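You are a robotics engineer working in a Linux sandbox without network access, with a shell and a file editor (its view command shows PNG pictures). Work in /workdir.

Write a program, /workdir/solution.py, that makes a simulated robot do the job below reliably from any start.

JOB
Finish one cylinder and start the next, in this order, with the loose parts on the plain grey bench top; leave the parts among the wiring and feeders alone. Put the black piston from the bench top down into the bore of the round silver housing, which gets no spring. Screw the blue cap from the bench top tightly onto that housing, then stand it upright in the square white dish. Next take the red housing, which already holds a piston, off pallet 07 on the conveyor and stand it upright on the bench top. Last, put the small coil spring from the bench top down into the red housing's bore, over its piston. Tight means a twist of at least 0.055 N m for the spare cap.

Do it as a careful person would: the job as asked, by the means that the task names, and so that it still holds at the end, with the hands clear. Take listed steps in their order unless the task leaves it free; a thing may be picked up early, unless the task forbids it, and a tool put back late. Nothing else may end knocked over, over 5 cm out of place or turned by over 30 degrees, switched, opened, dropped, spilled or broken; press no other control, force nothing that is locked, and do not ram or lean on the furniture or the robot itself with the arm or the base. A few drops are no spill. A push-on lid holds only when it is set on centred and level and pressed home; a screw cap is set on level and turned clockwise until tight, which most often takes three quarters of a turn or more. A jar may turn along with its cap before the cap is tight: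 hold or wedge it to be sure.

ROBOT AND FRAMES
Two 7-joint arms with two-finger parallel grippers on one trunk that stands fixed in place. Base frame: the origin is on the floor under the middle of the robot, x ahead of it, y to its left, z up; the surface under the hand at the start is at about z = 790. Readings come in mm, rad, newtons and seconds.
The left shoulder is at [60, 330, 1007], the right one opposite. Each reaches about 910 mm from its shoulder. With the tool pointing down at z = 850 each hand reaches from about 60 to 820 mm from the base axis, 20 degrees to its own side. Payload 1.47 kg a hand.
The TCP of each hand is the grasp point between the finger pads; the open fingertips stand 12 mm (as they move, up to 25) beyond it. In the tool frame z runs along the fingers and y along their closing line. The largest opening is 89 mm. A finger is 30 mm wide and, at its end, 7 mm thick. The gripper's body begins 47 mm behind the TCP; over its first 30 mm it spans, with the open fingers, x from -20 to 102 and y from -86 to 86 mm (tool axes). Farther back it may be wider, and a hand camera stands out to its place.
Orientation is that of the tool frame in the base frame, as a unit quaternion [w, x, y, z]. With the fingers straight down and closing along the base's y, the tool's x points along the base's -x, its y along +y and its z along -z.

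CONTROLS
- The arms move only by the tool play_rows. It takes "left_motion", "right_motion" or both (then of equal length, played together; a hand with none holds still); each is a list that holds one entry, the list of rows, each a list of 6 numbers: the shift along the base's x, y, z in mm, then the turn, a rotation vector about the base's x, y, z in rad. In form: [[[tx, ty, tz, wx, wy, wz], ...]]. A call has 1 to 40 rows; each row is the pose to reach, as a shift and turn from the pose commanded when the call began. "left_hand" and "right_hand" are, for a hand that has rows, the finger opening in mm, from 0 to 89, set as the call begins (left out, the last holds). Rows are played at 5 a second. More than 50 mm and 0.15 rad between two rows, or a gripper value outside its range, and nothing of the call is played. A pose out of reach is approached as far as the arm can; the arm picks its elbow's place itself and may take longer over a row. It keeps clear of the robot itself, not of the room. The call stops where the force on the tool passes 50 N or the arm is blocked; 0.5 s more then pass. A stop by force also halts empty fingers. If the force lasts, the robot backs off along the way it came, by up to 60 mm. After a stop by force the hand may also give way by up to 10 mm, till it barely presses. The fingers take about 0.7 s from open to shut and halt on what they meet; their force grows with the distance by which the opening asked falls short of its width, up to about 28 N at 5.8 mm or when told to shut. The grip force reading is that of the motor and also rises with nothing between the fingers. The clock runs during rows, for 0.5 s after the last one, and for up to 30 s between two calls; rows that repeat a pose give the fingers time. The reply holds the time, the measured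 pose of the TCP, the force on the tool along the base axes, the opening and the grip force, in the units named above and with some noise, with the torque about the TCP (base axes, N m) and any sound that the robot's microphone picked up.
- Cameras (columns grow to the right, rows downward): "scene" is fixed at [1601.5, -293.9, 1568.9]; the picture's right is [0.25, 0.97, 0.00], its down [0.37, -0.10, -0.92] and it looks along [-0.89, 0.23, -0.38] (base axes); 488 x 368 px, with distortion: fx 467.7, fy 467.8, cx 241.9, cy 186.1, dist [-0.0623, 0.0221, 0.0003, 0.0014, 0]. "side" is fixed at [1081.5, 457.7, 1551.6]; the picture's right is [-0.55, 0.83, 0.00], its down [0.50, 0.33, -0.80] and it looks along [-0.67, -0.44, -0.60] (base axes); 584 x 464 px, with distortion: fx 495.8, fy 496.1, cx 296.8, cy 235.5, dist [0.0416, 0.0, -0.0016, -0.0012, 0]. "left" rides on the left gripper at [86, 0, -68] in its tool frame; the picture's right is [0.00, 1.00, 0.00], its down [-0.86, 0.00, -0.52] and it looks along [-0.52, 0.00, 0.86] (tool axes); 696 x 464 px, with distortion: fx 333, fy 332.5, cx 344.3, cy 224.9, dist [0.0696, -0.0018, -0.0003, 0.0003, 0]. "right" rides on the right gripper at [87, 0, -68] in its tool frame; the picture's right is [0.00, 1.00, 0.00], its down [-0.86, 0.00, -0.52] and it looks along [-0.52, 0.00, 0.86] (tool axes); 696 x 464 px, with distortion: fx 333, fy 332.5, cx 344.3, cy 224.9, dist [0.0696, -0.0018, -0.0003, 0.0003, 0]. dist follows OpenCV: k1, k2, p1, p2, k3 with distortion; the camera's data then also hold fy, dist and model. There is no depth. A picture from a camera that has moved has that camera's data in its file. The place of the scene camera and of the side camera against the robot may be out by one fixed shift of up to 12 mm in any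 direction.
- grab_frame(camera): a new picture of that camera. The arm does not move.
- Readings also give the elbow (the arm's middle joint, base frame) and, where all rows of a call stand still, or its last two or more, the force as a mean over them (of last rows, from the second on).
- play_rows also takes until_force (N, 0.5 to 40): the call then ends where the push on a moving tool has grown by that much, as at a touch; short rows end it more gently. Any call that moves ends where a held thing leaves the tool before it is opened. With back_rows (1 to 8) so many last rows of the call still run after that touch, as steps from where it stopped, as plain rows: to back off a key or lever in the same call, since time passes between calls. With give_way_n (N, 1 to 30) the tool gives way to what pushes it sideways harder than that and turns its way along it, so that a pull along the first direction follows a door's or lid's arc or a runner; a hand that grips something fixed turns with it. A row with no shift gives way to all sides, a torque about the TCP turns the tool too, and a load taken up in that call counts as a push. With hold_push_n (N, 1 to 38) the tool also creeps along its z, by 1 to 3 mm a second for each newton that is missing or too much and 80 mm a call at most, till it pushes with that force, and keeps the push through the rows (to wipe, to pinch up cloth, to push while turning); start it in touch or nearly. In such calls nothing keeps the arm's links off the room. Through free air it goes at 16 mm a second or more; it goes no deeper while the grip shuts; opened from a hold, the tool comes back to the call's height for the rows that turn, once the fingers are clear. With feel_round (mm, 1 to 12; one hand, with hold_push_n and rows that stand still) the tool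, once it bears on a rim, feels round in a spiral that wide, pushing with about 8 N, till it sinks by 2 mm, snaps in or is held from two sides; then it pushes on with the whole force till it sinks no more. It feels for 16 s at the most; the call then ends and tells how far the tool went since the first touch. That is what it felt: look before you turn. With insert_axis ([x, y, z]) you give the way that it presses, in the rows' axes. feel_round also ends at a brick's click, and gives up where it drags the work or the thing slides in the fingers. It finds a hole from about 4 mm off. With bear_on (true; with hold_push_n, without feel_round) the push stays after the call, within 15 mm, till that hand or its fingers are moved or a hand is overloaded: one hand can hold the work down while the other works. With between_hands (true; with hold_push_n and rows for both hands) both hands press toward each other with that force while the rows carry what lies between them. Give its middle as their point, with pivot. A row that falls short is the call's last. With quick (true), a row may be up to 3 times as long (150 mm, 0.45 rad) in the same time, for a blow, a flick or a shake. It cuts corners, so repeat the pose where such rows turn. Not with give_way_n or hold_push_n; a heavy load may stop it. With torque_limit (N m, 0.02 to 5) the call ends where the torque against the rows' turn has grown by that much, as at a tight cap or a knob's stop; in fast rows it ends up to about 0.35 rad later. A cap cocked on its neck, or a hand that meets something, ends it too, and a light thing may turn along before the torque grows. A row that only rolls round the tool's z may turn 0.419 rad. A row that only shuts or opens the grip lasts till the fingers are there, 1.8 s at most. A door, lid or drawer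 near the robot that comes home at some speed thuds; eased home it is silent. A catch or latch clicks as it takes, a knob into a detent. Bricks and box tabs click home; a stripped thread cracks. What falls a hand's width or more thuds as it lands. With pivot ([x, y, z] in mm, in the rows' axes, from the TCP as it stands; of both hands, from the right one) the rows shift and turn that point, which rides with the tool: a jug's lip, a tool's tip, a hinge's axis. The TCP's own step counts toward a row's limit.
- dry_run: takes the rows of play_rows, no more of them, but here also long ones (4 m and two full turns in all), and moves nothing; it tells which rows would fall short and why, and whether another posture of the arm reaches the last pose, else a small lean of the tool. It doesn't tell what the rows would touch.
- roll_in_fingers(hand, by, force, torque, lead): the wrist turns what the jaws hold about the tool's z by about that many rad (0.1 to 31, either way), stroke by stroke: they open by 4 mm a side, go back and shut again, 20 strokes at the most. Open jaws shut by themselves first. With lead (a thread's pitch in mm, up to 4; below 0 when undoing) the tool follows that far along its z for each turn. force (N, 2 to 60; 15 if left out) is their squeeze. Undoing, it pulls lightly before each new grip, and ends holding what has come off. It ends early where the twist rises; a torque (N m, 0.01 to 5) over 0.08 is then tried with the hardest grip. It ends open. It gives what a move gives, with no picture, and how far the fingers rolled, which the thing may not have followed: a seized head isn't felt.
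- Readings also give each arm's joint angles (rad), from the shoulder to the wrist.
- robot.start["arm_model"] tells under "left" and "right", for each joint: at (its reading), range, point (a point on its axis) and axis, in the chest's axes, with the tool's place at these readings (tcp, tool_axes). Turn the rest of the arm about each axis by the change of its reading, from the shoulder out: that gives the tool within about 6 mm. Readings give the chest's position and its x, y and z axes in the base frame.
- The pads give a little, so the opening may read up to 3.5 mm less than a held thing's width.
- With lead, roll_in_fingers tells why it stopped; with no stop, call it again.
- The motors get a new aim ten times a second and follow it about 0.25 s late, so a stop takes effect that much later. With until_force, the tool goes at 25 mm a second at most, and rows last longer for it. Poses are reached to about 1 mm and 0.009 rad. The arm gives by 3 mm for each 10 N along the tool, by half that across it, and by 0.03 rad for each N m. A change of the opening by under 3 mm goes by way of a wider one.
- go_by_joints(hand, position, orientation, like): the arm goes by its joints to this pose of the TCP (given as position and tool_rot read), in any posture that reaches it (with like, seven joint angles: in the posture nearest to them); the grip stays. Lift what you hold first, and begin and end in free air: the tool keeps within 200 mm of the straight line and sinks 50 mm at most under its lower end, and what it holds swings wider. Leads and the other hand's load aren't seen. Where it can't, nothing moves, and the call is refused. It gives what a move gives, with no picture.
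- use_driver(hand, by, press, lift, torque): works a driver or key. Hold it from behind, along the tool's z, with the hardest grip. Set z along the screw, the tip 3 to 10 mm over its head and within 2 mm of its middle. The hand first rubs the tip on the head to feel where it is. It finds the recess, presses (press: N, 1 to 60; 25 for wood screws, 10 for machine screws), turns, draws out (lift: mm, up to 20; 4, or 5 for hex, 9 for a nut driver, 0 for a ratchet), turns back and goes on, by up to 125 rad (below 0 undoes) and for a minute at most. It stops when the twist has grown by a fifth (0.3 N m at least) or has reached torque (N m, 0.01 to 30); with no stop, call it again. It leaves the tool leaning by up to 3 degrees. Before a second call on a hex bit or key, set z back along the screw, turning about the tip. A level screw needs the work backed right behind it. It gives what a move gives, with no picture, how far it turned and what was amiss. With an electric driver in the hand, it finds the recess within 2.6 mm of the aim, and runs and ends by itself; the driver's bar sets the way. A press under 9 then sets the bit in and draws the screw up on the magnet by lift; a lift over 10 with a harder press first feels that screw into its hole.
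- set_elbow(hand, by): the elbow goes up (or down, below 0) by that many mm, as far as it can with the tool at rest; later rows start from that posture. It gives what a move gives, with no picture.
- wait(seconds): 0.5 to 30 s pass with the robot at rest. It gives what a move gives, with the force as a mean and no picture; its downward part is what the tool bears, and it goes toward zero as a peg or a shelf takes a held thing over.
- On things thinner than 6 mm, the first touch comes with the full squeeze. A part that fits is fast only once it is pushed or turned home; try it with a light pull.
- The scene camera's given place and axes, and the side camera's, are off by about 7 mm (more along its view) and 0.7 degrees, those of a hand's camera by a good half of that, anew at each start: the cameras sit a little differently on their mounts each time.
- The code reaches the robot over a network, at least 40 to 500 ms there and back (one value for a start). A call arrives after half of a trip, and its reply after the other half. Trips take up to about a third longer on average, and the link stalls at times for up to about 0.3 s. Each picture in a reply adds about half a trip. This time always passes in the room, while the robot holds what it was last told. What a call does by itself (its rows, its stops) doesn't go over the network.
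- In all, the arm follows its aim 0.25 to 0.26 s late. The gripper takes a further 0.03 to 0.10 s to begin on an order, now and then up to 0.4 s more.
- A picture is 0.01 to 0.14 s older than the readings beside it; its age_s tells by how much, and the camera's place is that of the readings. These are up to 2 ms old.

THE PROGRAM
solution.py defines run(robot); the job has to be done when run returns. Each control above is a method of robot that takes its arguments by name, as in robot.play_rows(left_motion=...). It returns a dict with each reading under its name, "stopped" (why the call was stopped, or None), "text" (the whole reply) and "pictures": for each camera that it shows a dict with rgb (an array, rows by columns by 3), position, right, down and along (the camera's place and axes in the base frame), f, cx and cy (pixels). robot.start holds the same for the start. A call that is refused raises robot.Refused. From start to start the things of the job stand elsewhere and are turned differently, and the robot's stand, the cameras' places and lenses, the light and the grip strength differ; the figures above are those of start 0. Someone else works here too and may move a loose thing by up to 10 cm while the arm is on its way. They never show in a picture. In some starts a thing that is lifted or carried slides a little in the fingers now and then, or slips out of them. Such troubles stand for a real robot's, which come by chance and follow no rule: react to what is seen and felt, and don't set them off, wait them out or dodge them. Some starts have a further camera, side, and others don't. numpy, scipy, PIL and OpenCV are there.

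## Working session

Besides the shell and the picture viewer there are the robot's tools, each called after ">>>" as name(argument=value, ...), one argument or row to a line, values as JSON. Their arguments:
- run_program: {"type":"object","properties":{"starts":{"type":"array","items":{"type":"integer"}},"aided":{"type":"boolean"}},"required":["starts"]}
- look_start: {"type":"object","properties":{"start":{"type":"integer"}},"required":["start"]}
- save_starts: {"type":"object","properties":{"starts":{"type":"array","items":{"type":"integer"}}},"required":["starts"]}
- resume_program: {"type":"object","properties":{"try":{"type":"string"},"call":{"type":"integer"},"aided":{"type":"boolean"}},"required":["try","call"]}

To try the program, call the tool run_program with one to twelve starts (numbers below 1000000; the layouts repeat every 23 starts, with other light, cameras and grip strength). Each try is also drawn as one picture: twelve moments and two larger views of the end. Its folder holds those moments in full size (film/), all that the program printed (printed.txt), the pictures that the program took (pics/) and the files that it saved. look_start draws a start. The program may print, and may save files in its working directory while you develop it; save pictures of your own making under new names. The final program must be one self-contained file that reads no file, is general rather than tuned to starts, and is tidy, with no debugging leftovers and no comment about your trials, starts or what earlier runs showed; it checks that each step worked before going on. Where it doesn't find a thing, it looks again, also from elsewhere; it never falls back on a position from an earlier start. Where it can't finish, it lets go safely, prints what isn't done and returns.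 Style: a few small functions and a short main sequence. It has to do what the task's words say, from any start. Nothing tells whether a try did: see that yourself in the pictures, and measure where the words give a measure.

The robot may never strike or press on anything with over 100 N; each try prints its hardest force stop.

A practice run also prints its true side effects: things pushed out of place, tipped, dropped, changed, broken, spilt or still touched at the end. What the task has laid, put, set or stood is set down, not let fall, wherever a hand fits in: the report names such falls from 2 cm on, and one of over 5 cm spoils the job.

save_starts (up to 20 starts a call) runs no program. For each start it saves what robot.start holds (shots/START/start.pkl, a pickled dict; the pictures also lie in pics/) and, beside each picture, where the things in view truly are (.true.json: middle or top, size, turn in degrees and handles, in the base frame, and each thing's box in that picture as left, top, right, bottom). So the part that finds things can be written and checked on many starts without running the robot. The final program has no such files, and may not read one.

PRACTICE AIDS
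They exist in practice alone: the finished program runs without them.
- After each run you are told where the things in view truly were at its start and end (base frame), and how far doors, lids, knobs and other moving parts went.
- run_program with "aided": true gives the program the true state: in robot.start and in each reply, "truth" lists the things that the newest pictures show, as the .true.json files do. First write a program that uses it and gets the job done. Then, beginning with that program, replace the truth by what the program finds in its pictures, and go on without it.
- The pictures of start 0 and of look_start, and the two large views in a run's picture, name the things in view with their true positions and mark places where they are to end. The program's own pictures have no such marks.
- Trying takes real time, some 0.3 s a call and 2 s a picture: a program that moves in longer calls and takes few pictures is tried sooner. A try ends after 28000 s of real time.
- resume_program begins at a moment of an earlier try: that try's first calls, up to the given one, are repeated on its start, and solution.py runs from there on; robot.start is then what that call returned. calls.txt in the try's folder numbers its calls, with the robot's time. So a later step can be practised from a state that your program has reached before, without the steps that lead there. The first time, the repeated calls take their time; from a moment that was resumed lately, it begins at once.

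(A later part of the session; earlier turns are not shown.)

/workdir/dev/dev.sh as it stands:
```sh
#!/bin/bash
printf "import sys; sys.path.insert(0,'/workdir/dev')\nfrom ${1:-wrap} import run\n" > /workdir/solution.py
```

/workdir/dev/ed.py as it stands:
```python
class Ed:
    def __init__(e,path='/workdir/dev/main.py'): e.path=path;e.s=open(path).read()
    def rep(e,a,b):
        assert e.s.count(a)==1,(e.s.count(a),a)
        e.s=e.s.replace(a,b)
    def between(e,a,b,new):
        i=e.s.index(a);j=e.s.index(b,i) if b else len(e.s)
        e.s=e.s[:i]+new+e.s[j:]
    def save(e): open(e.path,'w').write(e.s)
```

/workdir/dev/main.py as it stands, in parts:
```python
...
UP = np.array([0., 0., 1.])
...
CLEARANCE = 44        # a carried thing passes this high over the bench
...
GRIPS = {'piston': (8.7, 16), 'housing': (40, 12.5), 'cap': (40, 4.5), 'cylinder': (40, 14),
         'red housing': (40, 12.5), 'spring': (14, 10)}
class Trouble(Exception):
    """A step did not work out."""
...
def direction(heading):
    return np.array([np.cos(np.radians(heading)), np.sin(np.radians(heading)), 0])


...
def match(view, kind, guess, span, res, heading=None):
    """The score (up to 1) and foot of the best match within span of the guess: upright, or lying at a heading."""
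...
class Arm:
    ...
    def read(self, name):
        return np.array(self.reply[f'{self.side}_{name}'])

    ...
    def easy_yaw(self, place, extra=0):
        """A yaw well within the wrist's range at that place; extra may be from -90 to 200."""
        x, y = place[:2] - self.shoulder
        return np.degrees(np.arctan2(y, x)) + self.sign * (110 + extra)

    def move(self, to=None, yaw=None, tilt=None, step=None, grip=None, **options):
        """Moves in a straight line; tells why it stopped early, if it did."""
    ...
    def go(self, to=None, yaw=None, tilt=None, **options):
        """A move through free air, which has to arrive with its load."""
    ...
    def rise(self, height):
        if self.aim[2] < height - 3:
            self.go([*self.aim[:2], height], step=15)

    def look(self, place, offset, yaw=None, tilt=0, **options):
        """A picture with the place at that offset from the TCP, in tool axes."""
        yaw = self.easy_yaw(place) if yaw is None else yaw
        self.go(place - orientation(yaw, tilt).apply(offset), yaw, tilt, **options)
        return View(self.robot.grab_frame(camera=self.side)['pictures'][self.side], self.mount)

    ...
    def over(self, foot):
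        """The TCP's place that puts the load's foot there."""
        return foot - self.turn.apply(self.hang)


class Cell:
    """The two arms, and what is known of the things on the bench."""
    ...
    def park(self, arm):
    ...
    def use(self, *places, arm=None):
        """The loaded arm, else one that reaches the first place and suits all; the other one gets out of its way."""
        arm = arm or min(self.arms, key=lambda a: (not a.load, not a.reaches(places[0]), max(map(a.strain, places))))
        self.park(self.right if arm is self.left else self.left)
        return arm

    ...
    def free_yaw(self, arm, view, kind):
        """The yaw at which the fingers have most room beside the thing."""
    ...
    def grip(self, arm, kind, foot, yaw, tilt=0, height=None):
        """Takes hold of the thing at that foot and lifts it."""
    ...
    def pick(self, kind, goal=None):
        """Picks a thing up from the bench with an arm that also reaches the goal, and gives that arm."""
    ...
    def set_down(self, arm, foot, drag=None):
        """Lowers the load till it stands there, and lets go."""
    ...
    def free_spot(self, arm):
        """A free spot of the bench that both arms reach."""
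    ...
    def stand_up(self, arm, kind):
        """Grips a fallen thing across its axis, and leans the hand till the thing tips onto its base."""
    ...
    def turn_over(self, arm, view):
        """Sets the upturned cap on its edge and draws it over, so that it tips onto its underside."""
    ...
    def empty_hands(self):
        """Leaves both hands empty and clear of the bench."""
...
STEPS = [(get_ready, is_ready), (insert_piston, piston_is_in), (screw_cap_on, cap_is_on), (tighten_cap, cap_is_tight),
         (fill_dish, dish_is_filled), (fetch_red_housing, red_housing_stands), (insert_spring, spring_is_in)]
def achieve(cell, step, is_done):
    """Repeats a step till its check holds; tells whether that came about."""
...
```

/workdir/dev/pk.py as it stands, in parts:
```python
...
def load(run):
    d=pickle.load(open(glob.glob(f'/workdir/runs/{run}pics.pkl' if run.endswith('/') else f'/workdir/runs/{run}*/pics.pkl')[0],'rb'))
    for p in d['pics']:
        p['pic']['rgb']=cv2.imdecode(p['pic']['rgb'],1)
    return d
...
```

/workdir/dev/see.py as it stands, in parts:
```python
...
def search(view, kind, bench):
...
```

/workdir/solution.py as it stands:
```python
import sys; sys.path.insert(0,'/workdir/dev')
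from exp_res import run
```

```bash
cd /workdir && grep -n -E "spare cap|match cap" runs/037_start10/trace.txt | cut -c1-200 | head; sed -n 84,102p runs/037_start10/calls.txt | tr '\n' ';'; echo; head -3 runs/038_start10/calls.txt; sed -n 84,102p runs/038_start10/calls.txt | tr '\n' ';'; for s in 1 2 4 8 9; do echo start $s; grep -E "spare cap|DROPPED" runs/037_start$s/trace.txt | sed 's/.*\(spare cap:[^t]*t[0-9]*\).*/\1/' | tr '\n' ' '; done
```

```text
3:3 PIC 0 right large piston:[384 154 802]t0 housing:[448  42 802]t0 weighing dish:[566  81 793]tNone red:[742 363 973]t0 coil spring:[454 188 798]t0 spare cap:[400 -20 794]t0
105:   match cap 0.99 [399.43 -20.65 790.12] err [-0.57 -0.65]
116:95 PIC 24 left spare cap:[463  95 836]t0
126:101 PIC 25 left spare cap:[405   2 794]t180
84 144.3 s grab_frame;85 146.9 s play_rows;86 148.1 s play_rows;87 149.2 s play_rows;88 154.0 s play_rows;89 155.1 s play_rows;90 156.2 s play_rows;91 157.2 s play_rows;92 158.6 s play_rows;93 160.0 s play_rows;94 162.7 s play_rows;95 163.1 s grab_frame;96 165.2 s play_rows;97 166.4 s play_rows;98 167.4 s play_rows;99 168.6 s play_rows;100 170.4 s play_rows;101 170.8 s grab_frame;102 172.6 s play_rows;
1 2.8 s play_rows
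2 5.0 s play_rows
3 5.2 s grab_frame
84 136.7 s grab_frame;85 139.2 s play_rows;86 140.1 s play_rows;87 141.1 s play_rows;88 146.0 s play_rows;89 147.1 s play_rows;90 148.0 s play_rows;91 149.0 s play_rows;92 150.6 s play_rows;93 152.0 s play_rows;94 154.7 s play_rows;95 155.1 s grab_frame;96 157.2 s play_rows;97 158.4 s play_rows;98 159.5 s play_rows;99 160.5 s play_rows;100 161.9 s play_rows;101 162.3 s grab_frame;102 166.4 s play_rows;start 1
spare cap:[450  30 794]t0 spare cap:[585 194 839]t0 >>> DROPPED 88 spare cap:[605  71 794]t180 start 2
spare cap:[400 -20 794]t0 spare cap:[518 191 839]t0 >>> DROPPED 99 spare cap:[479 186 794]t180 >>> DROPPED 161 start 4
spare cap:[350  30 794]t0 spare cap:[346  78 837]t0 >>> DROPPED 95 spare cap:[299  96 808]t64 >>> DROPPED 163 start 8
spare cap:[400 -70 794]t0 spare cap:[ 335 -147  837]t0 >>> DROPPED 102 spare cap:[ 320 -168  807]t60 >>> DROPPED 158 start 9
spare cap:[450  30 794]t0 spare cap:[557 130 838]t0 >>> DROPPED 95 spare cap:[572  63 808]t66 >>> DROPPED 148 
```

```bash
cd /workdir && echo '{"run":"037_start1","places":{"housing":[585,139],"cap":[588,120]},"handled":["cap","piston"],"steps":[2]}' > dev/res.json; cat > dev/tr.sh <<'E'
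#!/bin/bash
# short trace of a run
sed -E 's/ q7 [-0-9.]+ \[[^]]*\]//; s/ Tz [-0-9.]+//; s/(large piston|weighing dish|red):\[[^]]*\]t[A-Za-z0-9]*//g; s/ +/ /g' /workdir/runs/$1*/trace.txt | cut -c1-${2:-125}
E
chmod +x dev/tr.sh
```

```text
(no output)
```

>>> resume_program(
  try="037_start1",
  call=88,
  aided=true,
)

```text
start 1: the program ran to its end; ended at 390 s after 132 calls; force stops 0; side effects: none; picture: runs/039_start1/film.png
truly, at the start (base frame, mm): large piston middle [462.0, 229.0, 802.0], turned 8.0 degrees; housing silver top [585.0, 139.0, 793.0], turned -46.0 degrees; large-bore housing middle [585.0, 139.0, 802.0], turned -124.0 degrees; weighing dish top [606.0, -42.0, 793.0], turned -167.0 degrees; large-bore housing middle [792.0, 413.0, 973.0], turned -100.0 degrees; assembly bench top top [480.0, -350.0, 790.0], turned -90.0 degrees; coil spring middle [556.0, 269.0, 798.0], turned -44.0 degrees; housing red top [792.0, 413.0, 964.0], turned -90.0 degrees; small piston middle [465.0, -70.0, 802.0], turned -90.0 degrees; spare cap middle [450.0, 30.0, 794.0], turned -90.0 degrees
truly, at the end (base frame, mm): large piston middle [587.0, 139.0, 805.0], turned -41.0 degrees; housing silver top [587.0, 139.0, 793.0], turned -91.0 degrees; large-bore housing middle [587.0, 139.0, 802.0], turned -169.0 degrees; weighing dish top [606.0, -42.0, 793.0], turned -167.0 degrees; large-bore housing middle [792.0, 413.0, 973.0], turned -100.0 degrees; assembly bench top top [480.0, -350.0, 790.0], turned -90.0 degrees; coil spring middle [556.0, 269.0, 798.0], turned -44.0 degrees; housing red top [792.0, 413.0, 964.0], turned -90.0 degrees
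truly, parts that move: gauge plunger slides from 0 (shut) to 55 (open) mm: -0 at the start, -0 to -0 on the way, -0 at the end; spring slide slides from 0 (shut) to 80 (open) mm: 0 at the start, 0 to 0 on the way, 0 at the end
screw_cap_on: the cap had fallen over
screw_cap_on: the cap had fallen over
screw_cap_on: the cap had fallen over
screw_cap_on: the cap had fallen over
screw_cap_on: the cap slipped out of the fingers
step 2 True
```

```bash
cd /workdir && dev/tr.sh 039 | head -60
```

```text
1 140.0 l [589.5 173.9 875.1] F [ 0.1 -0.6 -0.9] g 48.6 
2 PIC 0 left housing:[585 139 802]t0 coil spring:[556 269 798]t0 spare cap:[602 76 794]t180
>>> fallen cap 0.13 True [585.45 149.74 790.02] 0
>>> identify cap 0.13 [585.45 149.74 0. ] 0
3 144.3 l [587. 99.4 980.5] F [-0.4 0.4 0.7] g 48.6 
4 PIC 1 left 
5 146.7 l [604.6 129.8 875.7] F [-0.2 -0.3 0.1] g 48.6 
6 PIC 2 left 
>>> fallen cap 0.96 True [601.6 76.06 790.02] 0
>>> identify cap 0.96 [601.6 76.06 0. ] 0
 match cap 0.99 [601.6 76.06 790.02] err [-0.4 0.06]
7 150.4 l [598.1 70.9 875.4] F [-0.2 0.6 -0.4] g 56.5 {'left_hand': 56.0} 
8 151.2 l [598.8 70.3 849.2] F [ 0.5 1.1 -0.4] g 56.5 
9 152.1 l [599.5 70.3 848.5] F [0.5 0.8 0.6] g 56.5 
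10 157.3 l [600. 70.1 815.4] F [ 0.3 0.7 -0.9] g 56.5 {'until_force': 5} 
11 158.2 l [600. 70.1 815.5] F [-0.4 0.3 -0.8] g 56.5 
12 159.7 l [600.2 70. 815.4] F [-0.2 0. 1.1] g 39.7 {'left_hand': 0.0} 
13 160.9 l [600.2 70.1 859.7] F [-0.5 0.3 0.5] g 39.7 
14 164.9 l [410.2 0.3 980.4] F [ 0.2 -0.3 -0.1] g 39.7 
15 PIC 3 left spare cap:[411 6 959]t180
>>> inhand cap [20.4 -0.5 0. ] tilt 180
16 167.8 l [409.9 -0.7 980. ] F [ 0.3 0.5 -0.9] g 39.7 
17 170.1 l [408.5 20.7 867.5] F [ 0.4 -0.1 0.3] g 39.7 
18 171.3 l [409.3 20.5 843.4] F [ 0. 0.8 -0.4] g 39.7 
19 175.1 l [409.6 20.7 823.4] F [-0.1 0.1 1. ] g 39.7 {'until_force': 3} stopped in row 16 (left hand): the force on the tool
20 177.8 l [410.1 37.9 823.6] F [-0.1 -0.4 0.4] g 39.7 
21 178.8 l [410.2 38. 823.6] F [ 0.6 -0.2 0.5] g 51.5 {'left_hand': 51.7} 
22 180.2 l [410.1 39.4 875. ] F [ 0.4 0.8 -0.5] g 51.5 
>>> screw_cap_on: the cap had fallen over
23 183.1 l [428.3 74.6 875.7] F [-0.9 0.3 -0.1] g 51.5 
24 PIC 4 left spare cap:[407 5 794]t180
>>> fallen cap 0.89 True [407.35 5.43 790.02] 0
>>> identify cap 0.89 [407.35 5.43 0. ] 0
 match cap 0.99 [407.35 5.43 790.02] err [0.35 0.43]
25 186.2 l [428. 55.3 874.7] F [-0.1 0.4 0.5] g 51.5 
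26 PIC 5 left 
>>> fallen cap 0.96 True [407.3 4.76 790.02] 0
>>> identify cap 0.96 [407.3 4.76 0. ] 0
 match cap 0.99 [407.3 4.76 790.02] err [ 0.3 -0.24]
27 189.8 l [404.1 0. 875.5] F [ 0.6 -0.4 0.9] g 56.4 {'left_hand': 56.0} 
28 190.6 l [405. -1.3 847.9] F [-0.7 0.1 0.1] g 56.4 
29 195.8 l [404.4 -1.4 814.6] F [0. 1. 0.4] g 56.4 {'until_force': 5} 
30 196.7 l [404.4 -1.3 814.8] F [-1.2 0. 0.1] g 56.4 
31 198.5 l [404.4 -1.3 814.7] F [-0.7 0.2 -0.6] g 39.7 {'left_hand': 0.0} 
32 199.7 l [404.3 -1.2 858.6] F [ 1.1 -0.5 0.5] g 39.7 
33 202.2 l [409.8 -0.6 980. ] F [-1.1 0.1 0.2] g 39.7 
34 PIC 6 left spare cap:[410 6 959]t180
>>> inhand cap [20.1 0.2 0.3] tilt 180
35 205.1 l [409.6 -0.4 979.7] F [ 0.5 -0.8 -0.3] g 39.7 
36 207.3 l [408.6 19.6 867.9] F [ 0.2 0.2 -0.4] g 39.7 
37 208.7 l [408.8 19.5 844.2] F [ 0.7 0.5 -0.3] g 39.7 
38 212.6 l [408.7 19.2 823.9] F [-0.4 0.1 0.8] g 39.7 {'until_force': 3} stopped in row 16 (left hand): the force on the tool
39 215.2 l [410. 37.2 823.9] F [-0.2 -0.7 0.1] g 39.7 
40 216.3 l [409.9 37.2 823.9] F [ 0.1 -0.3 1. ] g 50.7 {'left_hand': 51.7} 
41 217.7 l [410.2 38. 875.4] F [ 0.3 -0.3 -0.5] g 50.7 
>>> screw_cap_on: the cap had fallen over
42 220.3 l [429.3 76.4 874.3] F [ 0. -1.2 -0.4] g 50.7 
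43 PIC 7 left spare cap:[410 6 794]t180
>>> fallen cap 0.88 True [409.89 6.39 790.02] 0
>>> identify cap 0.88 [409.89 6.39 0. ] 0
```

```bash
cd /workdir && dev/tr.sh 039 | sed -n '88,140p' | grep -v -E "match|identify"
```

```text
>>> fallen cap 0.83 True [405.11 1.43 790.02] 0
65 262.7 l [427.2 52.2 875.6] F [ 0. 0.3 -0.4] g 51.7 
66 PIC 11 left 
>>> fallen cap 0.96 True [405.2 1.15 790.02] 0
67 266.4 l [400.8 -3.8 874.3] F [-0.4 0.6 -0.2] g 55.8 {'left_hand': 56.0} 
68 267.4 l [400.1 -3.3 847.9] F [0. 0.1 0. ] g 55.8 
69 268.2 l [401.5 -3.4 848.3] F [-0.4 -0.9 -0.1] g 55.8 
70 273.4 l [402.1 -3.8 815.6] F [-0.5 0.3 -0.1] g 55.8 {'until_force': 5} 
71 274.3 l [402.1 -3.7 815.6] F [-0.1 0.3 0. ] g 55.8 
72 276.0 l [402.3 -3.9 815.8] F [0.1 0.1 2.3] g 39.9 {'left_hand': 0.0} 
73 277.2 l [401.5 -3. 859.2] F [-0.1 -0.1 0. ] g 39.9 
74 279.7 l [410. 0.6 980.2] F [ 0.9 1. -0.1] g 39.9 
75 PIC 12 left spare cap:[410 6 958]t180
>>> inhand cap [20.4 0.3 0.4] tilt 180
76 282.8 l [409.7 -0.1 980. ] F [-0.2 0. -0.5] g 39.9 
77 285.1 l [409.5 18.5 867.2] F [ 0.2 -0.4 -0.4] g 39.9 
78 286.3 l [408.8 19. 842.8] F [ 0.2 -0.6 0.7] g 39.9 
79 290.3 l [409.3 18.9 823.3] F [ 0.3 -1.3 -0.4] g 39.9 {'until_force': 3} stopped in row 17 (left hand): the force on the to
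80 292.9 l [409.6 37.3 823.5] F [-0.4 -0.5 -1.4] g 39.9 
81 294.0 l [409.6 37.3 823.5] F [ 0.4 -0.2 -0.1] g 52.3 {'left_hand': 51.9} 
82 295.4 l [409.7 37.2 875.2] F [ 0.3 0.1 -0.8] g 52.3 
>>> screw_cap_on: the cap had fallen over
83 298.0 l [429.1 75.3 874.7] F [ 0.5 -0.1 0.3] g 52.3 
84 PIC 13 left spare cap:[409 -1 794]t180
>>> fallen cap 0.81 True [409.13 -0.81 790.02] 0
85 301.1 l [430.7 49.7 875.6] F [0. 0.2 0.4] g 52.3 
86 PIC 14 left 
>>> fallen cap 0.95 True [409.05 -0.93 790.02] 0
87 304.9 l [404.7 -5.1 875.1] F [ 1.4 -0.6 -0.8] g 56.1 {'left_hand': 56.0} 
88 305.7 l [404.2 -5.8 848.1] F [ 0. -0.2 -0.3] g 56.1 
89 306.6 l [405.5 -5.4 848.2] F [ 0.3 0.5 -0.7] g 56.1 
90 311.8 l [404.9 -5.4 815.2] F [-0.5 0.1 0.2] g 56.1 {'until_force': 5} 
91 312.7 l [405.1 -5.4 815.5] F [0.8 0.4 0.2] g 56.1 
92 314.2 l [405.3 -5.4 815.9] F [-1. -0.4 0. ] g 39.7 {'left_hand': 0.0} 
93 315.5 l [405.5 -5.3 859. ] F [ 0.2 -0.2 0.2] g 39.7 
94 317.9 l [409.7 0.6 980.2] F [-0.5 -0.4 0.3] g 39.7 
95 PIC 15 left spare cap:[410 7 958]t179
>>> inhand cap [19.4 0.1 0.3] tilt 179
96 320.8 l [409.9 0.1 980.3] F [ 0.6 -0.2 -0.2] g 35.9 
>>> screw_cap_on: the cap slipped out of the fingers
97 321.8 l [410.9 0.7 980.5] F [ 0. 0.5 -0.2] g 48.2 {'left_hand': 47.9} heard: thud
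98 324.9 l [ 280.9 399.6 1150.7] F [ 0.4 -0.3 -0.4] g 88.7 {'left_hand': 89.0} 
99 327.1 r [ 269.5 -229.9 978.5] F [ 0.9 0.1 -0.1] g 88.8 {'right_hand': 89.0} 
100 PIC 16 right spare cap:[ 433 -150 794]t0
101 328.8 r [ 400.6 -230.2 980.1] F [-0.7 0.7 0.3] g 88.8 {'right_hand': 89.0} 
```

```bash
cd /workdir/dev && cat > e11.py <<'E'
from ed import Ed
e=Ed()
e.between("    def stand_up(self, arm, kind):","    def empty_hands(self):",'''    def stand_up(self, arm, view, kind):
        """Grips a fallen thing across its axis, and leans the hand back till the thing tips onto its base."""
        foot = self.places[kind]
        if kind == 'cap':
            yaw, ahead, height, first, last = self.free_yaw(arm, view, kind), 10, 6.8, 24, -76
        else:
            extra = (arm.sign * (self.headings[kind] + 180 - arm.easy_yaw(foot)) + 110) % 360 - 110
            yaw, ahead, height, first, last = arm.easy_yaw(foot, np.clip(extra, -95, 235)), -8, 3.5, 8, -58
        spot = self.free_spot(arm)
        self.grip(arm, kind, foot + ahead * direction(yaw), yaw, first, height)
        arm.go(arm.over(spot + CLEARANCE * UP), arm.easy_yaw(spot, 20))
        arm.hang[0] -= 17
        arm.go(tilt=last)
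        self.set_down(arm, spot)

    def uncover(self, housing):
        """Takes a housing away from what leans on it, and tips off what lies on it."""
        spot = self.free_spot(self.use(self.middle))
        arm = self.pick(housing)
        arm.go(arm.aim - 15 * UP, tilt=-55)
        arm.go(arm.aim + 15 * UP, tilt=0)
        self.set_down(arm, spot)

''')
e.rep("self.turn_over(arm, view) if kind == 'cap' else self.stand_up(arm, kind)","self.stand_up(arm, view, kind)")
e.rep("def set_down(self, arm, foot, drag=None):","def set_down(self, arm, foot):")
e.rep("""        if drag is not None:
            arm.move(arm.aim + drag, step=2)
""","")
e.save()
E
python e11.py
```

```text
(no output)
```

>>> resume_program(
  try="037_start1",
  call=88,
  aided=true,
)

```text
start 1: the program ran to its end; ended at 227 s after 49 calls; force stops 0; side effects: none; picture: runs/040_start1/film.png
truly, at the start (base frame, mm): large piston middle [462.0, 229.0, 802.0], turned 8.0 degrees; housing silver top [585.0, 139.0, 793.0], turned -46.0 degrees; large-bore housing middle [585.0, 139.0, 802.0], turned -124.0 degrees; weighing dish top [606.0, -42.0, 793.0], turned -167.0 degrees; large-bore housing middle [792.0, 413.0, 973.0], turned -100.0 degrees; assembly bench top top [480.0, -350.0, 790.0], turned -90.0 degrees; coil spring middle [556.0, 269.0, 798.0], turned -44.0 degrees; housing red top [792.0, 413.0, 964.0], turned -90.0 degrees; small piston middle [465.0, -70.0, 802.0], turned -90.0 degrees; spare cap middle [450.0, 30.0, 794.0], turned -90.0 degrees
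truly, at the end (base frame, mm): large piston middle [586.0, 138.0, 805.0], turned -41.0 degrees; housing silver top [586.0, 137.0, 793.0], turned -91.0 degrees; large-bore housing middle [586.0, 137.0, 802.0], turned -169.0 degrees; weighing dish top [606.0, -42.0, 793.0], turned -167.0 degrees; large-bore housing middle [792.0, 413.0, 973.0], turned -100.0 degrees; assembly bench top top [480.0, -350.0, 790.0], turned -90.0 degrees; coil spring middle [556.0, 269.0, 798.0], turned -44.0 degrees; housing red top [792.0, 413.0, 964.0], turned -90.0 degrees
truly, parts that move: spring slide slides from 0 (shut) to 80 (open) mm: 0 at the start, 0 to 0 on the way, 0 at the end
screw_cap_on: the cap had fallen over
step 2 True
```

```bash
cd /workdir && dev/tr.sh 040 | grep -v -E "match|identify" | sed -n '8,36p'
```

```text
>>> fallen cap 0.96 True [601.32 76.35 790.02] 0
7 151.4 l [409.9 -0.8 980.8] F [ 0. 0.3 -0.5] g 48.6 
8 PIC 3 left 
9 153.5 l [601.2 75.6 979.9] F [ 0.9 0.5 -0.2] g 56.5 {'left_hand': 56.0} 
10 155.1 l [601.9 76.2 846.7] F [-0.2 -0.3 0.2] g 56.5 
11 155.9 l [601.8 75.9 846.8] F [ 0.5 -0.4 0. ] g 56.5 
12 156.8 l [600.6 76.1 845.7] F [ 0.4 0.5 -0.7] g 56.5 
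13 161.2 l [600.7 76.6 818.8] F [ 0.3 -0.5 0.3] g 56.5 {'until_force': 5} 
14 162.1 l [600.7 76.7 818.9] F [ 0.6 -0.5 0.2] g 56.5 
15 163.6 l [600.9 76.5 819.1] F [-0.8 0.2 -0.1] g 39.5 {'left_hand': 0.0} 
16 164.8 l [600.8 76.5 861.9] F [ 0.7 -0.5 -1.1] g 39.5 
17 168.3 l [405.4 3.4 862.7] F [ 0.9 -0.8 -0.2] g 39.5 
18 171.9 l [405.1 3.8 863.2] F [-0.8 0.8 0.9] g 39.5 
19 173.2 l [409.6 40.1 855.6] F [ 0.6 -0.9 0.4] g 39.5 
20 174.4 l [410.1 38.9 831.5] F [0.7 0.1 0.2] g 39.5 
21 176.4 l [410.1 39.7 823.6] F [ 0.3 -0.5 0.1] g 39.5 {'until_force': 3} stopped in row 7 (left hand): the force on the tool
22 177.8 l [410. 40. 823.7] F [0. 0.9 1.7] g 51.0 {'left_hand': 51.5} 
23 179.2 l [409.3 39.2 875.2] F [-0.2 0.4 -0.4] g 51.0 
>>> screw_cap_on: the cap had fallen over
24 182.0 l [429.6 63.2 875.7] F [0.1 0.1 0.5] g 51.0 
25 PIC 4 left spare cap:[417 38 794]t0
>>> fallen cap 0.89 False [416.96 38.2 790.02] 0
26 185.5 l [399.5 -4.7 993.3] F [ 0.4 -0.3 -0.5] g 51.0 
27 PIC 5 left 
28 188.0 l [435. 84.5 875.8] F [-0.3 -1. 0.3] g 51.0 
29 PIC 6 left 
>>> fallen cap 0.91 False [416.84 38.23 790.02] 0
30 192.9 l [416.2 37.1 874.5] F [ 0.2 0.2 -0.2] g 56.1 {'left_hand': 56.0} 
31 193.7 l [417. 36.7 848.5] F [ 0.5 -0.2 -0.6] g 56.3 
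```

```bash
cd /workdir && cat > dev/exp_res.py <<'E'
"""resumes an earlier try with what its cell knew; the case is picked by the nearest hand position"""
import json,pickle,glob,re,numpy as np,main,wrap
from main import UP,norm,direction
def entry(robot):
    best=None
    for path in glob.glob('/workdir/runs/*/trace.txt'):
        L=open(path).read().split('\n')
        for i,l in enumerate(L):
            if 'DROPPED' in l:
                m=re.match(r'\d+ [\d.]+ ([lr]) \[(.*?)\]',L[i-1]);p=np.array(m[2].split(),float)
                d=norm(p-robot.start[{'l':'left','r':'right'}[m[1]]+'_position'])
                if best is None or d<best[0]: best=d,path,p,L,i
    _,path,p,L,i=best
    kind=re.search(r'drop (\w+) off',[l for l in L[i:] if '>>> drop' in l][0])[1]
    d=pickle.load(open(path.replace('trace.txt','pics.pkl'),'rb'));c=main.Cell(robot);c.bench=d['bench']
    for a in c.arms: a.mount=d['mounts'][a.side]
    for l in L[:i]:
        m=re.match(r'\s+match (.*?) 0.99 \[(.*?)\]',l)
        if m: c.places[m[1]]=np.array(m[2].split(),float)
    c.places[kind]=np.r_[p[:2],c.bench];c.handled.add(kind)
    if kind=='spring': c.places.setdefault('cylinder',c.places.get('housing'))
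    step={'piston':1,'cap':2,'cylinder':4,'spring':6}[kind]
    main.print(f'{kind} {best[0]:.1f} {path.split("/")[-2]}: {main.achieve(c,*main.STEPS[step])}')
    for a in c.arms: c.park(a)
def run(robot): wrap.run(robot,entry)
E
```

```text
(no output)
```

>>> resume_program(
  try="037_start4",
  call=95,
  aided=true,
)

```text
start 4: the program ran to its end; ended at 206 s after 44 calls; force stops 0; side effects: none; picture: runs/041_start4/film.png
truly, at the start (base frame, mm): large piston middle [238.0, 186.0, 802.0], turned 43.0 degrees; housing silver top [309.0, 120.0, 793.0], turned -72.0 degrees; large-bore housing middle [309.0, 120.0, 802.0], turned -150.0 degrees; weighing dish top [228.0, -92.0, 793.0], turned -31.0 degrees; large-bore housing middle [692.0, 413.0, 973.0], turned -100.0 degrees; assembly bench top top [380.0, -350.0, 790.0], turned -90.0 degrees; coil spring middle [396.0, 77.0, 798.0], turned -93.0 degrees; housing red top [692.0, 413.0, 964.0], turned -90.0 degrees; small piston middle [345.0, -70.0, 802.0], turned -90.0 degrees; spare cap middle [350.0, 30.0, 794.0], turned -90.0 degrees; weighing dish middle [228.0, -92.0, 795.0], turned -31.0 degrees
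truly, at the end (base frame, mm): large piston middle [311.0, 122.0, 805.0], turned -14.0 degrees; housing silver top [311.0, 121.0, 793.0], turned -117.0 degrees; large-bore housing middle [311.0, 121.0, 802.0], turned 165.0 degrees; weighing dish top [228.0, -92.0, 793.0], turned -31.0 degrees; large-bore housing middle [692.0, 413.0, 973.0], turned -100.0 degrees; assembly bench top top [380.0, -350.0, 790.0], turned -90.0 degrees; coil spring middle [396.0, 77.0, 798.0], turned -93.0 degrees; housing red top [692.0, 413.0, 964.0], turned -90.0 degrees; near limit switch middle [550.0, 448.0, 939.0], slid to -0.0 (shut 0.0, open 4.0); spare cap middle [311.0, 121.0, 815.0], turned 130.0 degrees; gauge plunger middle [660.0, -500.0, 952.0], slid to -0.0 (shut 0.0, open 55.0); small piston middle [692.0, 413.0, 976.0], turned -90.0 degrees
truly, parts that move: near limit switch slides from 0 (shut) to 4 (open) mm: -0 at the start, -0 to -0 on the way, -0 at the end; gauge plunger slides from 0 (shut) to 55 (open) mm: -0 at the start, -0 to -0 on the way, -0 at the end; spring slide slides from 0 (shut) to 80 (open) mm: 0 at the start, 0 to 0 on the way, 0 at the end
cap 12.1 037_start4: True
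```

>>> resume_program(
  try="037_start8",
  call=102,
  aided=true,
)

```text
start 8: the program ran to its end; ended at 240 s after 50 calls; force stops 0; side effects: none; picture: runs/042_start8/film.png
truly, at the start (base frame, mm): large piston middle [249.0, 62.0, 802.0], turned -63.0 degrees; housing silver top [297.0, -184.0, 793.0], turned 68.0 degrees; large-bore housing middle [297.0, -184.0, 802.0], turned -10.0 degrees; weighing dish top [564.0, -354.0, 793.0], turned -103.0 degrees; large-bore housing middle [742.0, 313.0, 973.0], turned -100.0 degrees; assembly bench top top [430.0, -450.0, 790.0], turned -90.0 degrees; coil spring middle [302.0, -131.0, 798.0], turned 94.0 degrees; housing red top [742.0, 313.0, 964.0], turned -90.0 degrees; spare cap middle [400.0, -70.0, 794.0], turned -90.0 degrees
truly, at the end (base frame, mm): large piston middle [294.0, -191.0, 805.0], turned -94.0 degrees; housing silver top [294.0, -191.0, 793.0], turned 16.0 degrees; large-bore housing middle [294.0, -191.0, 802.0], turned -62.0 degrees; weighing dish top [564.0, -354.0, 793.0], turned -103.0 degrees; large-bore housing middle [742.0, 313.0, 973.0], turned -100.0 degrees; assembly bench top top [430.0, -450.0, 790.0], turned -90.0 degrees; coil spring middle [302.0, -131.0, 798.0], turned 94.0 degrees; housing red top [742.0, 313.0, 964.0], turned -90.0 degrees; spare cap middle [294.0, -191.0, 815.0], turned -152.0 degrees; small piston middle [460.0, -247.0, 802.0], turned -90.0 degrees
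truly, parts that move: gauge plunger slides from 0 (shut) to 55 (open) mm: -0 at the start, -0 to -0 on the way, -0 at the end; spring slide slides from 0 (shut) to 80 (open) mm: 0 at the start, 0 to 0 on the way, 0 at the end
cap 27.4 037_start8: True
```

```bash
cd /workdir && for n in 041 042; do dev/tr.sh $n 150 | grep -E "PIC.*:|>>>" | grep -v -E "inhand|fallen cap 0\.[0-4]|identify cap 0\.[0-4]" | head -30; echo; done
```

```text
2 PIC 0 right housing:[309 120 802]t0 coil spring:[396 77 798]t0 spare cap:[350 29 794]t0
>>> fallen cap 0.91 False [350.41 28.05 790.12] 0
>>> identify cap 0.98 [350.06 28.67 0. ] None
24 PIC 5 right spare cap:[345 78 839]t0
>>> identify housing 0.73 [308.47 119.86 0. ] None
>>> gauge [ 4.89 3.22 -0.1 ]
>>> feel cap [0. 0. 0.] [-0.31 0.12 -0.5 ]
>>> feel cap [0.25 0. 0. ] [ 0.23 0.53 -2.1 ]
>>> feel cap [ 0.25 -0.5 0. ] [ 0.69 -1.16 -3.3 ]
>>> turned 4.097613486874707
>>> cap 12.1 037_start4: True

4 PIC 0 left housing:[ 294 -189 802]t0 coil spring:[ 302 -131 798]t0 spare cap:[402 -63 794]t0
>>> fallen cap 0.91 False [402.42 -62.12 789.92] 0
>>> identify cap 0.98 [402.08 -62.69 0. ] None
40 PIC 12 left spare cap:[ 337 -143 837]t0
>>> identify housing 0.75 [ 293.77 -189.78 0. ] None
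>>> gauge [-3.79 3.85 0.1 ]
>>> feel cap [0. 0. 0.] [-0.67 -0.02 -3.3 ]
>>> turned 3.90004239286327
>>> cap 27.4 037_start8: True
```

```bash
cd /workdir && cat > dev/exp_inj.py <<'E'
"""the real job, with loads let go beside their targets"""
import os,json,numpy as np,main,wrap
from main import UP,norm,direction
RANGE={'piston':(3,26),'cap':(7,32),'cylinder':(22,58),'spring':(3,24)}
def entry(robot):
    rng=np.random.default_rng(int(abs(sum(robot.start['left_position']))*10)+json.load(open('/workdir/dev/inj.json'))['seed'])
    left=json.load(open('/workdir/dev/inj.json'))['drops'];f0=main.Cell.find
    def find(c,kind,*goals):
        a,v=f0(c,kind,*goals)
        if a.load and left.get(a.load,0)>0:
            k=a.load;left[k]-=1;p=c.places[kind];off=rng.uniform(*RANGE[k]);ang=rng.uniform(0,360)
            h=rng.uniform(44,84) if k=='cylinder' else 44
            a.go(a.over(np.r_[p[:2],c.bench+h]+off*direction(a.yaw+ang)))
            a.move(grip=main.GRIPS[k][0]+8);a.move(grip=0);here=a.aim.copy()
            a.rise(c.bench+100);a.look(p,(20,0,150));n=robot.n;t=robot.T[wrap.NAMES[k]];u=robot.T[wrap.NAMES[kind]]
            a.go(np.r_[here[:2],c.bench+100]);a.go(here)if 0 else None
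            c.places[k]=np.r_[here[:2],c.bench];a.load=None
            main.print(f'DROP {k} off {off:.0f} h {h:.0f} pic {n}: rel {(t[0]-p).round(0)} tilt {t[1]}')
            raise main.Trouble('dropped')
        return a,v
    main.Cell.find=find
    main.run(robot)
def run(robot): wrap.run(robot,entry)
E
echo '{"seed":0,"drops":{"piston":2,"cap":2,"cylinder":2,"spring":2}}' > dev/inj.json; dev/dev.sh exp_inj
```

```text
(no output)
```

>>> run_program(
  starts=[0,1,4,9],
  aided=true,
)

```text
start 0: the program ran to its end; ended at 2061 s after 995 calls; force stops 0; side effects: none; picture: runs/043_start0/film.png
truly, at the start (base frame, mm): large piston middle [317.0, 163.0, 802.0], turned 114.0 degrees; housing silver top [302.0, 235.0, 793.0], turned 154.0 degrees; large-bore housing middle [302.0, 235.0, 802.0], turned 76.0 degrees; weighing dish top [261.0, -31.0, 793.0], turned 107.0 degrees; large-bore housing middle [692.0, 363.0, 973.0], turned -100.0 degrees; assembly bench top top [380.0, -400.0, 790.0], turned -90.0 degrees; coil spring middle [384.0, 103.0, 798.0], turned 62.0 degrees; housing red top [692.0, 363.0, 964.0], turned -90.0 degrees; near limit switch middle [550.0, 398.0, 939.0], slid to -0.0 (shut 0.0, open 4.0)
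truly, at the end (base frame, mm): large piston middle [248.0, -19.0, 808.0], turned 173.0 degrees; housing silver top [248.0, -19.0, 796.0], turned 30.0 degrees; large-bore housing middle [248.0, -19.0, 805.0], turned -48.0 degrees; weighing dish top [260.0, -30.0, 793.0], turned 107.0 degrees; large-bore housing middle [692.0, 363.0, 973.0], turned -100.0 degrees; assembly bench top top [380.0, -400.0, 790.0], turned -90.0 degrees; coil spring middle [393.0, 119.0, 798.0], turned 59.0 degrees; housing red top [692.0, 363.0, 964.0], turned -90.0 degrees; near limit switch middle [550.0, 398.0, 939.0], slid to -0.0 (shut 0.0, open 4.0)
truly, parts that move: near limit switch slides from 0 (shut) to 4 (open) mm: -0 at the start, -0 to -0 on the way, -0 at the end; gauge plunger slides from 0 (shut) to 55 (open) mm: -0 at the start, -0 to -0 on the way, -0 at the end; spring slide slides from 0 (shut) to 80 (open) mm: 0 at the start, 0 to 0 on the way, 0 at the end; plate clamp knob turns from 0 (shut) to 180 (open) degrees: 0 at the start, 0 to 0 on the way, 0 at the end
insert_piston: the piston slipped out of the fingers
insert_piston: the piston cannot be found
insert_piston: the piston had fallen over
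insert_piston: the piston slipped out of the fingers
insert_piston: the piston cannot be found
insert_piston: the piston had fallen over
screw_cap_on: the cap slipped out of the fingers
screw_cap_on: the cap cannot be found
screw_cap_on: the cap slipped out of the fingers
screw_cap_on: the cap slipped out of the fingers
screw_cap_on: the cap slipped out of the fingers
screw_cap_on: the cap slipped out of the fingers
screw_cap_on: the cap had fallen over
screw_cap_on: the cap slipped out of the fingers
fill_dish: the cylinder slipped out of the fingers
fill_dish: the cylinder slipped out of the fingers
fill_dish: the cylinder cannot be found
fill_dish: the cylinder cannot be found
fill_dish: the cylinder cannot be found
fill_dish: the cylinder cannot be found
fill_dish: the cylinder cannot be found
fill_dish: the cylinder cannot be found
fill_dish: the cylinder cannot be found
fill_dish: the cylinder cannot be found
fill_dish: the cylinder cannot be found
Not done: fill_dish, fetch_red_housing, insert_spring

start 1: the program ran to its end; ended at 504 s after 283 calls; force stops 0; side effects: none; picture: runs/043_start1/film.png
truly, at the start (base frame, mm): large piston middle [462.0, 229.0, 802.0], turned 8.0 degrees; housing silver top [585.0, 139.0, 793.0], turned -46.0 degrees; large-bore housing middle [585.0, 139.0, 802.0], turned -124.0 degrees; weighing dish top [606.0, -42.0, 793.0], turned -167.0 degrees; large-bore housing middle [792.0, 413.0, 973.0], turned -100.0 degrees; assembly bench top top [480.0, -350.0, 790.0], turned -90.0 degrees; coil spring middle [556.0, 269.0, 798.0], turned -44.0 degrees; housing red top [792.0, 413.0, 964.0], turned -90.0 degrees; small piston middle [465.0, -70.0, 802.0], turned -90.0 degrees; spare cap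 middle [450.0, 30.0, 794.0], turned -90.0 degrees
truly, at the end (base frame, mm): large piston middle [407.0, 9.0, 805.0], turned 5.0 degrees; housing silver top [407.0, 8.0, 793.0], turned -46.0 degrees; large-bore housing middle [407.0, 8.0, 802.0], turned -124.0 degrees; weighing dish top [606.0, -42.0, 793.0], turned -167.0 degrees; large-bore housing middle [792.0, 413.0, 973.0], turned -100.0 degrees; assembly bench top top [480.0, -350.0, 790.0], turned -90.0 degrees; coil spring middle [556.0, 269.0, 798.0], turned -44.0 degrees; housing red top [792.0, 413.0, 964.0], turned -90.0 degrees; spare cap middle [664.0, 125.0, 794.0], turned 112.0 degrees; weighing dish middle [606.0, -42.0, 795.0], turned -167.0 degrees; small piston middle [465.0, -70.0, 802.0], turned -90.0 degrees; stray cap middle [826.0, -19.0, 794.0], turned -90.0 degrees; small piston middle [792.0, 413.0, 976.0], turned -90.0 degrees; carrier pallet middle [848.0, 447.0, 944.0], turned -90.0 degrees
truly, parts that move: gauge plunger slides from 0 (shut) to 55 (open) mm: -0 at the start, -0 to -0 on the way, -0 at the end; spring slide slides from 0 (shut) to 80 (open) mm: 0 at the start, 0 to 0 on the way, 0 at the end; clamp link slides from -5 (shut) to 5 (open) mm: 0 at the start, 0 to 0 on the way, 0 at the end; conveyor clamp knob turns from 0 (shut) to 180 (open) degrees: 0 at the start, 0 to 0 on the way, 0 at the end
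insert_piston: the piston slipped out of the fingers
screw_cap_on: the cap slipped out of the fingers
screw_cap_on: the cap had fallen over
screw_cap_on: the cap slipped out of the fingers
screw_cap_on: the cap cannot be found
screw_cap_on: the left arm did not get through: fell short
screw_cap_on: row 1 steps farther than a row can; nothing moved
screw_cap_on: row 1 steps farther than a row can; nothing moved
screw_cap_on: row 1 steps farther than a row can; nothing moved
screw_cap_on: row 1 steps farther than a row can; nothing moved
screw_cap_on: row 1 steps farther than a row can; nothing moved
Not done: screw_cap_on, tighten_cap, fill_dish, fetch_red_housing, insert_spring

start 4: the program ran to its end; ended at 1036 s after 597 calls; force stops 0; side effects: housing silver tipped; picture: runs/043_start4/film.png
truly, at the start (base frame, mm): large piston middle [238.0, 186.0, 802.0], turned 43.0 degrees; housing silver top [309.0, 120.0, 793.0], turned -72.0 degrees; large-bore housing middle [309.0, 120.0, 802.0], turned -150.0 degrees; weighing dish top [228.0, -92.0, 793.0], turned -31.0 degrees; large-bore housing middle [692.0, 413.0, 973.0], turned -100.0 degrees; assembly bench top top [380.0, -350.0, 790.0], turned -90.0 degrees; coil spring middle [396.0, 77.0, 798.0], turned -93.0 degrees; housing red top [692.0, 413.0, 964.0], turned -90.0 degrees; small piston middle [345.0, -70.0, 802.0], turned -90.0 degrees; spare cap middle [350.0, 30.0, 794.0], turned -90.0 degrees; weighing dish middle [228.0, -92.0, 795.0], turned -31.0 degrees
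truly, at the end (base frame, mm): large piston middle [213.0, -73.0, 804.0], turned -28.0 degrees; housing silver top [221.0, -87.0, 826.0], turned 91.0 degrees; large-bore housing middle [218.0, -82.0, 818.0], turned 179.0 degrees; weighing dish top [228.0, -92.0, 793.0], turned -31.0 degrees; large-bore housing middle [692.0, 413.0, 973.0], turned -100.0 degrees; assembly bench top top [380.0, -350.0, 790.0], turned -90.0 degrees; coil spring middle [396.0, 77.0, 798.0], turned -93.0 degrees; housing red top [692.0, 413.0, 964.0], turned -90.0 degrees; near limit switch middle [550.0, 448.0, 939.0], slid to -0.0 (shut 0.0, open 4.0); gauge plunger middle [660.0, -500.0, 952.0], slid to -0.0 (shut 0.0, open 55.0); small piston middle [692.0, 413.0, 976.0], turned -90.0 degrees
truly, parts that move: near limit switch slides from 0 (shut) to 4 (open) mm: -0 at the start, -0 to -0 on the way, -0 at the end; gauge plunger slides from 0 (shut) to 55 (open) mm: -0 at the start, -0 to -0 on the way, -0 at the end; spring slide slides from 0 (shut) to 80 (open) mm: 0 at the start, 0 to 0 on the way, 0 at the end; clamp link slides from -5 (shut) to 5 (open) mm: 0 at the start, 0 to 0 on the way, 0 at the end; conveyor clamp knob turns from 0 (shut) to 180 (open) degrees: 0 at the start, 0 to 0 on the way, 0 at the end; plate clamp knob turns from 0 (shut) to 180 (open) degrees: 0 at the start, 0 to 0 on the way, 0 at the end
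insert_piston: the piston slipped out of the fingers
screw_cap_on: the cap slipped out of the fingers
screw_cap_on: the fingers missed the cap
screw_cap_on: the cap had fallen over
screw_cap_on: the cap slipped out of the fingers
screw_cap_on: the cap slipped out of the fingers
tighten_cap: the right arm did not get through: stopped in row 3 (right hand): the held thing left the tool; the commanded pose is now the measured one
fill_dish: the cylinder slipped out of the fingers
fill_dish: the cylinder cannot be found
fill_dish: the cylinder cannot be found
fill_dish: the cylinder cannot be found
fill_dish: the cylinder cannot be found
fill_dish: the cylinder cannot be found
fill_dish: the cylinder cannot be found
fill_dish: the cylinder cannot be found
fill_dish: the cylinder cannot be found
fill_dish: the cylinder cannot be found
fill_dish: the cylinder cannot be found
Not done: fill_dish, fetch_red_housing, insert_spring

start 9: the program ran to its end; ended at 1094 s after 659 calls; force stops 0; side effects: none; picture: runs/043_start9/film.png
truly, at the start (base frame, mm): large piston middle [330.0, -188.0, 802.0], turned 145.0 degrees; housing silver top [551.0, 74.0, 793.0], turned -90.0 degrees; large-bore housing middle [551.0, 74.0, 802.0], turned -168.0 degrees; weighing dish top [358.0, -93.0, 793.0], turned -105.0 degrees; large-bore housing middle [792.0, 413.0, 973.0], turned -100.0 degrees; assembly bench top top [480.0, -350.0, 790.0], turned -90.0 degrees; coil spring middle [603.0, 24.0, 798.0], turned 8.0 degrees; housing red top [792.0, 413.0, 964.0], turned -90.0 degrees
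truly, at the end (base frame, mm): large piston middle [333.0, -101.0, 812.0], turned 147.0 degrees; housing silver top [330.0, -100.0, 800.0], turned -150.0 degrees; large-bore housing middle [331.0, -101.0, 809.0], turned 130.0 degrees; weighing dish top [357.0, -93.0, 793.0], turned -105.0 degrees; large-bore housing middle [792.0, 413.0, 973.0], turned -100.0 degrees; assembly bench top top [480.0, -350.0, 790.0], turned -90.0 degrees; coil spring middle [603.0, 24.0, 798.0], turned 8.0 degrees; housing red top [792.0, 413.0, 964.0], turned -90.0 degrees; near limit switch middle [650.0, 448.0, 939.0], slid to -0.0 (shut 0.0, open 4.0); spare cap middle [334.0, -101.0, 822.0], turned 126.0 degrees
truly, parts that move: near limit switch slides from 0 (shut) to 4 (open) mm: -0 at the start, -0 to -0 on the way, -0 at the end; gauge plunger slides from 0 (shut) to 55 (open) mm: -0 at the start, -0 to -0 on the way, -0 at the end; spring slide slides from 0 (shut) to 80 (open) mm: 0 at the start, 0 to 0 on the way, 0 at the end
insert_piston: the piston slipped out of the fingers
insert_piston: the piston cannot be found
screw_cap_on: the cap slipped out of the fingers
screw_cap_on: the cap had fallen over
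screw_cap_on: the cap slipped out of the fingers
screw_cap_on: the cap had fallen over
fill_dish: the cylinder slipped out of the fingers
fill_dish: the cylinder slipped out of the fingers
fill_dish: the cylinder cannot be found
fill_dish: the cylinder cannot be found
fill_dish: the cylinder cannot be found
fill_dish: the cylinder cannot be found
fill_dish: the cylinder cannot be found
fill_dish: the cylinder cannot be found
fill_dish: the cylinder cannot be found
fill_dish: the cylinder cannot be found
fill_dish: the cylinder cannot be found
Not done: fill_dish, fetch_red_housing, insert_spring
```

```bash
cd /workdir && for s in 0 9 4; do echo == $s; dev/tr.sh 043_start$s 170 | awk '/cylinder slipped/{f++} f>=1' | grep -E "PIC.*:|>>> (identify|fill)" | head -14; done; echo == 1; dev/tr.sh 043_start1 170 | awk '/cap slipped/{f++} f>=2' | grep -E "PIC.*:|>>> (screw|fallen cap 0.[5-9]|identify cap 0.[5-9])|fell|short" | head -24; grep -B6 -m1 "fell short" runs/043_start1/trace.txt | cut -c1-200
```

```text
== 0
>>> fill_dish: the cylinder slipped out of the fingers
687 PIC 179 right housing:[270 -3 810]t13 spare cap:[271 -6 822]t13
>>> identify cylinder 0.82 [271.65 -5.54 5. ] None
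>>> identify dish 0.71 [260.88 -30.89 0. ] None
>>> identify cylinder 0.84 [271.44 -5.53 5. ] None
709 PIC 186 left housing:[280 -10 890]t7 spare cap:[281 -9 902]t7
>>> identify dish 0.89 [260.71 -30.84 0. ] None
>>> fill_dish: the cylinder slipped out of the fingers
716 PIC 187 left housing:[248 -19 805]t0 spare cap:[248 -19 818]t0
>>> identify cylinder 0.15 [271.22 -26.54 0. ] None
>>> fill_dish: the cylinder cannot be found
>>> fill_dish: the cylinder cannot be found
>>> fill_dish: the cylinder cannot be found
>>> fill_dish: the cylinder cannot be found
== 9
>>> fill_dish: the cylinder slipped out of the fingers
337 PIC 82 left housing:[ 383 -173 802]t0 spare cap:[ 383 -173 815]t0
>>> identify cylinder 0.01 [432.01 14.53 0. ] None
>>> identify cylinder 0.01 [429.74 -0.16 0. ] None
>>> identify cylinder 0.97 [ 383.08 -173.48 0. ] None
>>> identify dish 0.92 [356.73 -92.77 0. ] None
>>> identify cylinder 0.98 [ 383.28 -173.24 0. ] None
373 PIC 94 right housing:[ 366 -121 887]t0 spare cap:[ 366 -121 900]t0
>>> identify dish 0.89 [357.74 -93.23 0. ] None
>>> fill_dish: the cylinder slipped out of the fingers
380 PIC 95 right housing:[ 331 -101 809]t12 spare cap:[ 334 -101 822]t12
>>> identify cylinder 0.03 [ 367.25 -156.15 0. ] None
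>>> fill_dish: the cylinder cannot be found
>>> fill_dish: the cylinder cannot be found
== 4
>>> fill_dish: the cylinder slipped out of the fingers
299 PIC 68 right housing:[218 -82 818]t145 spare cap:[215 -76 807]t145
>>> fill_dish: the cylinder cannot be found
>>> fill_dish: the cylinder cannot be found
>>> fill_dish: the cylinder cannot be found
>>> fill_dish: the cylinder cannot be found
>>> fill_dish: the cylinder cannot be found
>>> fill_dish: the cylinder cannot be found
>>> fill_dish: the cylinder cannot be found
>>> fill_dish: the cylinder cannot be found
>>> fill_dish: the cylinder cannot be found
>>> fill_dish: the cylinder cannot be found
== 1
>>> screw_cap_on: the cap slipped out of the fingers
167 PIC 48 left spare cap:[664 125 794]t180
>>> screw_cap_on: the cap cannot be found
233 PIC 70 right housing:[407 8 802]t0
>>> fallen cap 0.96 True [664.05 125.18 789.92] 0
>>> identify cap 0.96 [664.05 125.18 0. ] 0
>>> screw_cap_on: the left arm did not get through: fell short
>>> screw_cap_on: row 1 steps farther than a row can; nothing moved
>>> screw_cap_on: row 1 steps farther than a row can; nothing moved
>>> screw_cap_on: row 1 steps farther than a row can; nothing moved
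>>> screw_cap_on: row 1 steps farther than a row can; nothing moved
>>> screw_cap_on: row 1 steps farther than a row can; nothing moved
>>> identify cap 0.96 [664.05 125.18   0.  ] 0
   match cap 0.99 [664.05 125.18 789.92] err [0.05 0.18]
273 497.1 l [409.3  -1.2 979.5] F [-1.  -0.1 -0.5] Tz -0.05 g 88.8 q7 -1.152 [ 2.2  0.3 -1.5  2.   0.4  1.2]   
274 PIC 88 left 
275 500.9 l [610.9  99.6 979.9] F [-0.4 -0.8  0.6] Tz -0.03 g 56.1 q7 -0.307 [ 0.6  1.1 -0.9  0.4  0.7  2.1] {'left_hand': 56.0}  
276 501.7 l [610.9  99.2 980.1] F [-0.3  0.3 -0.3] Tz 0.02 g 56.1 q7 -0.304 [ 0.6  1.1 -0.9  0.4  0.7  2.1] {'left_hand': 56.0}  
>>> screw_cap_on: the left arm did not get through: fell short
```

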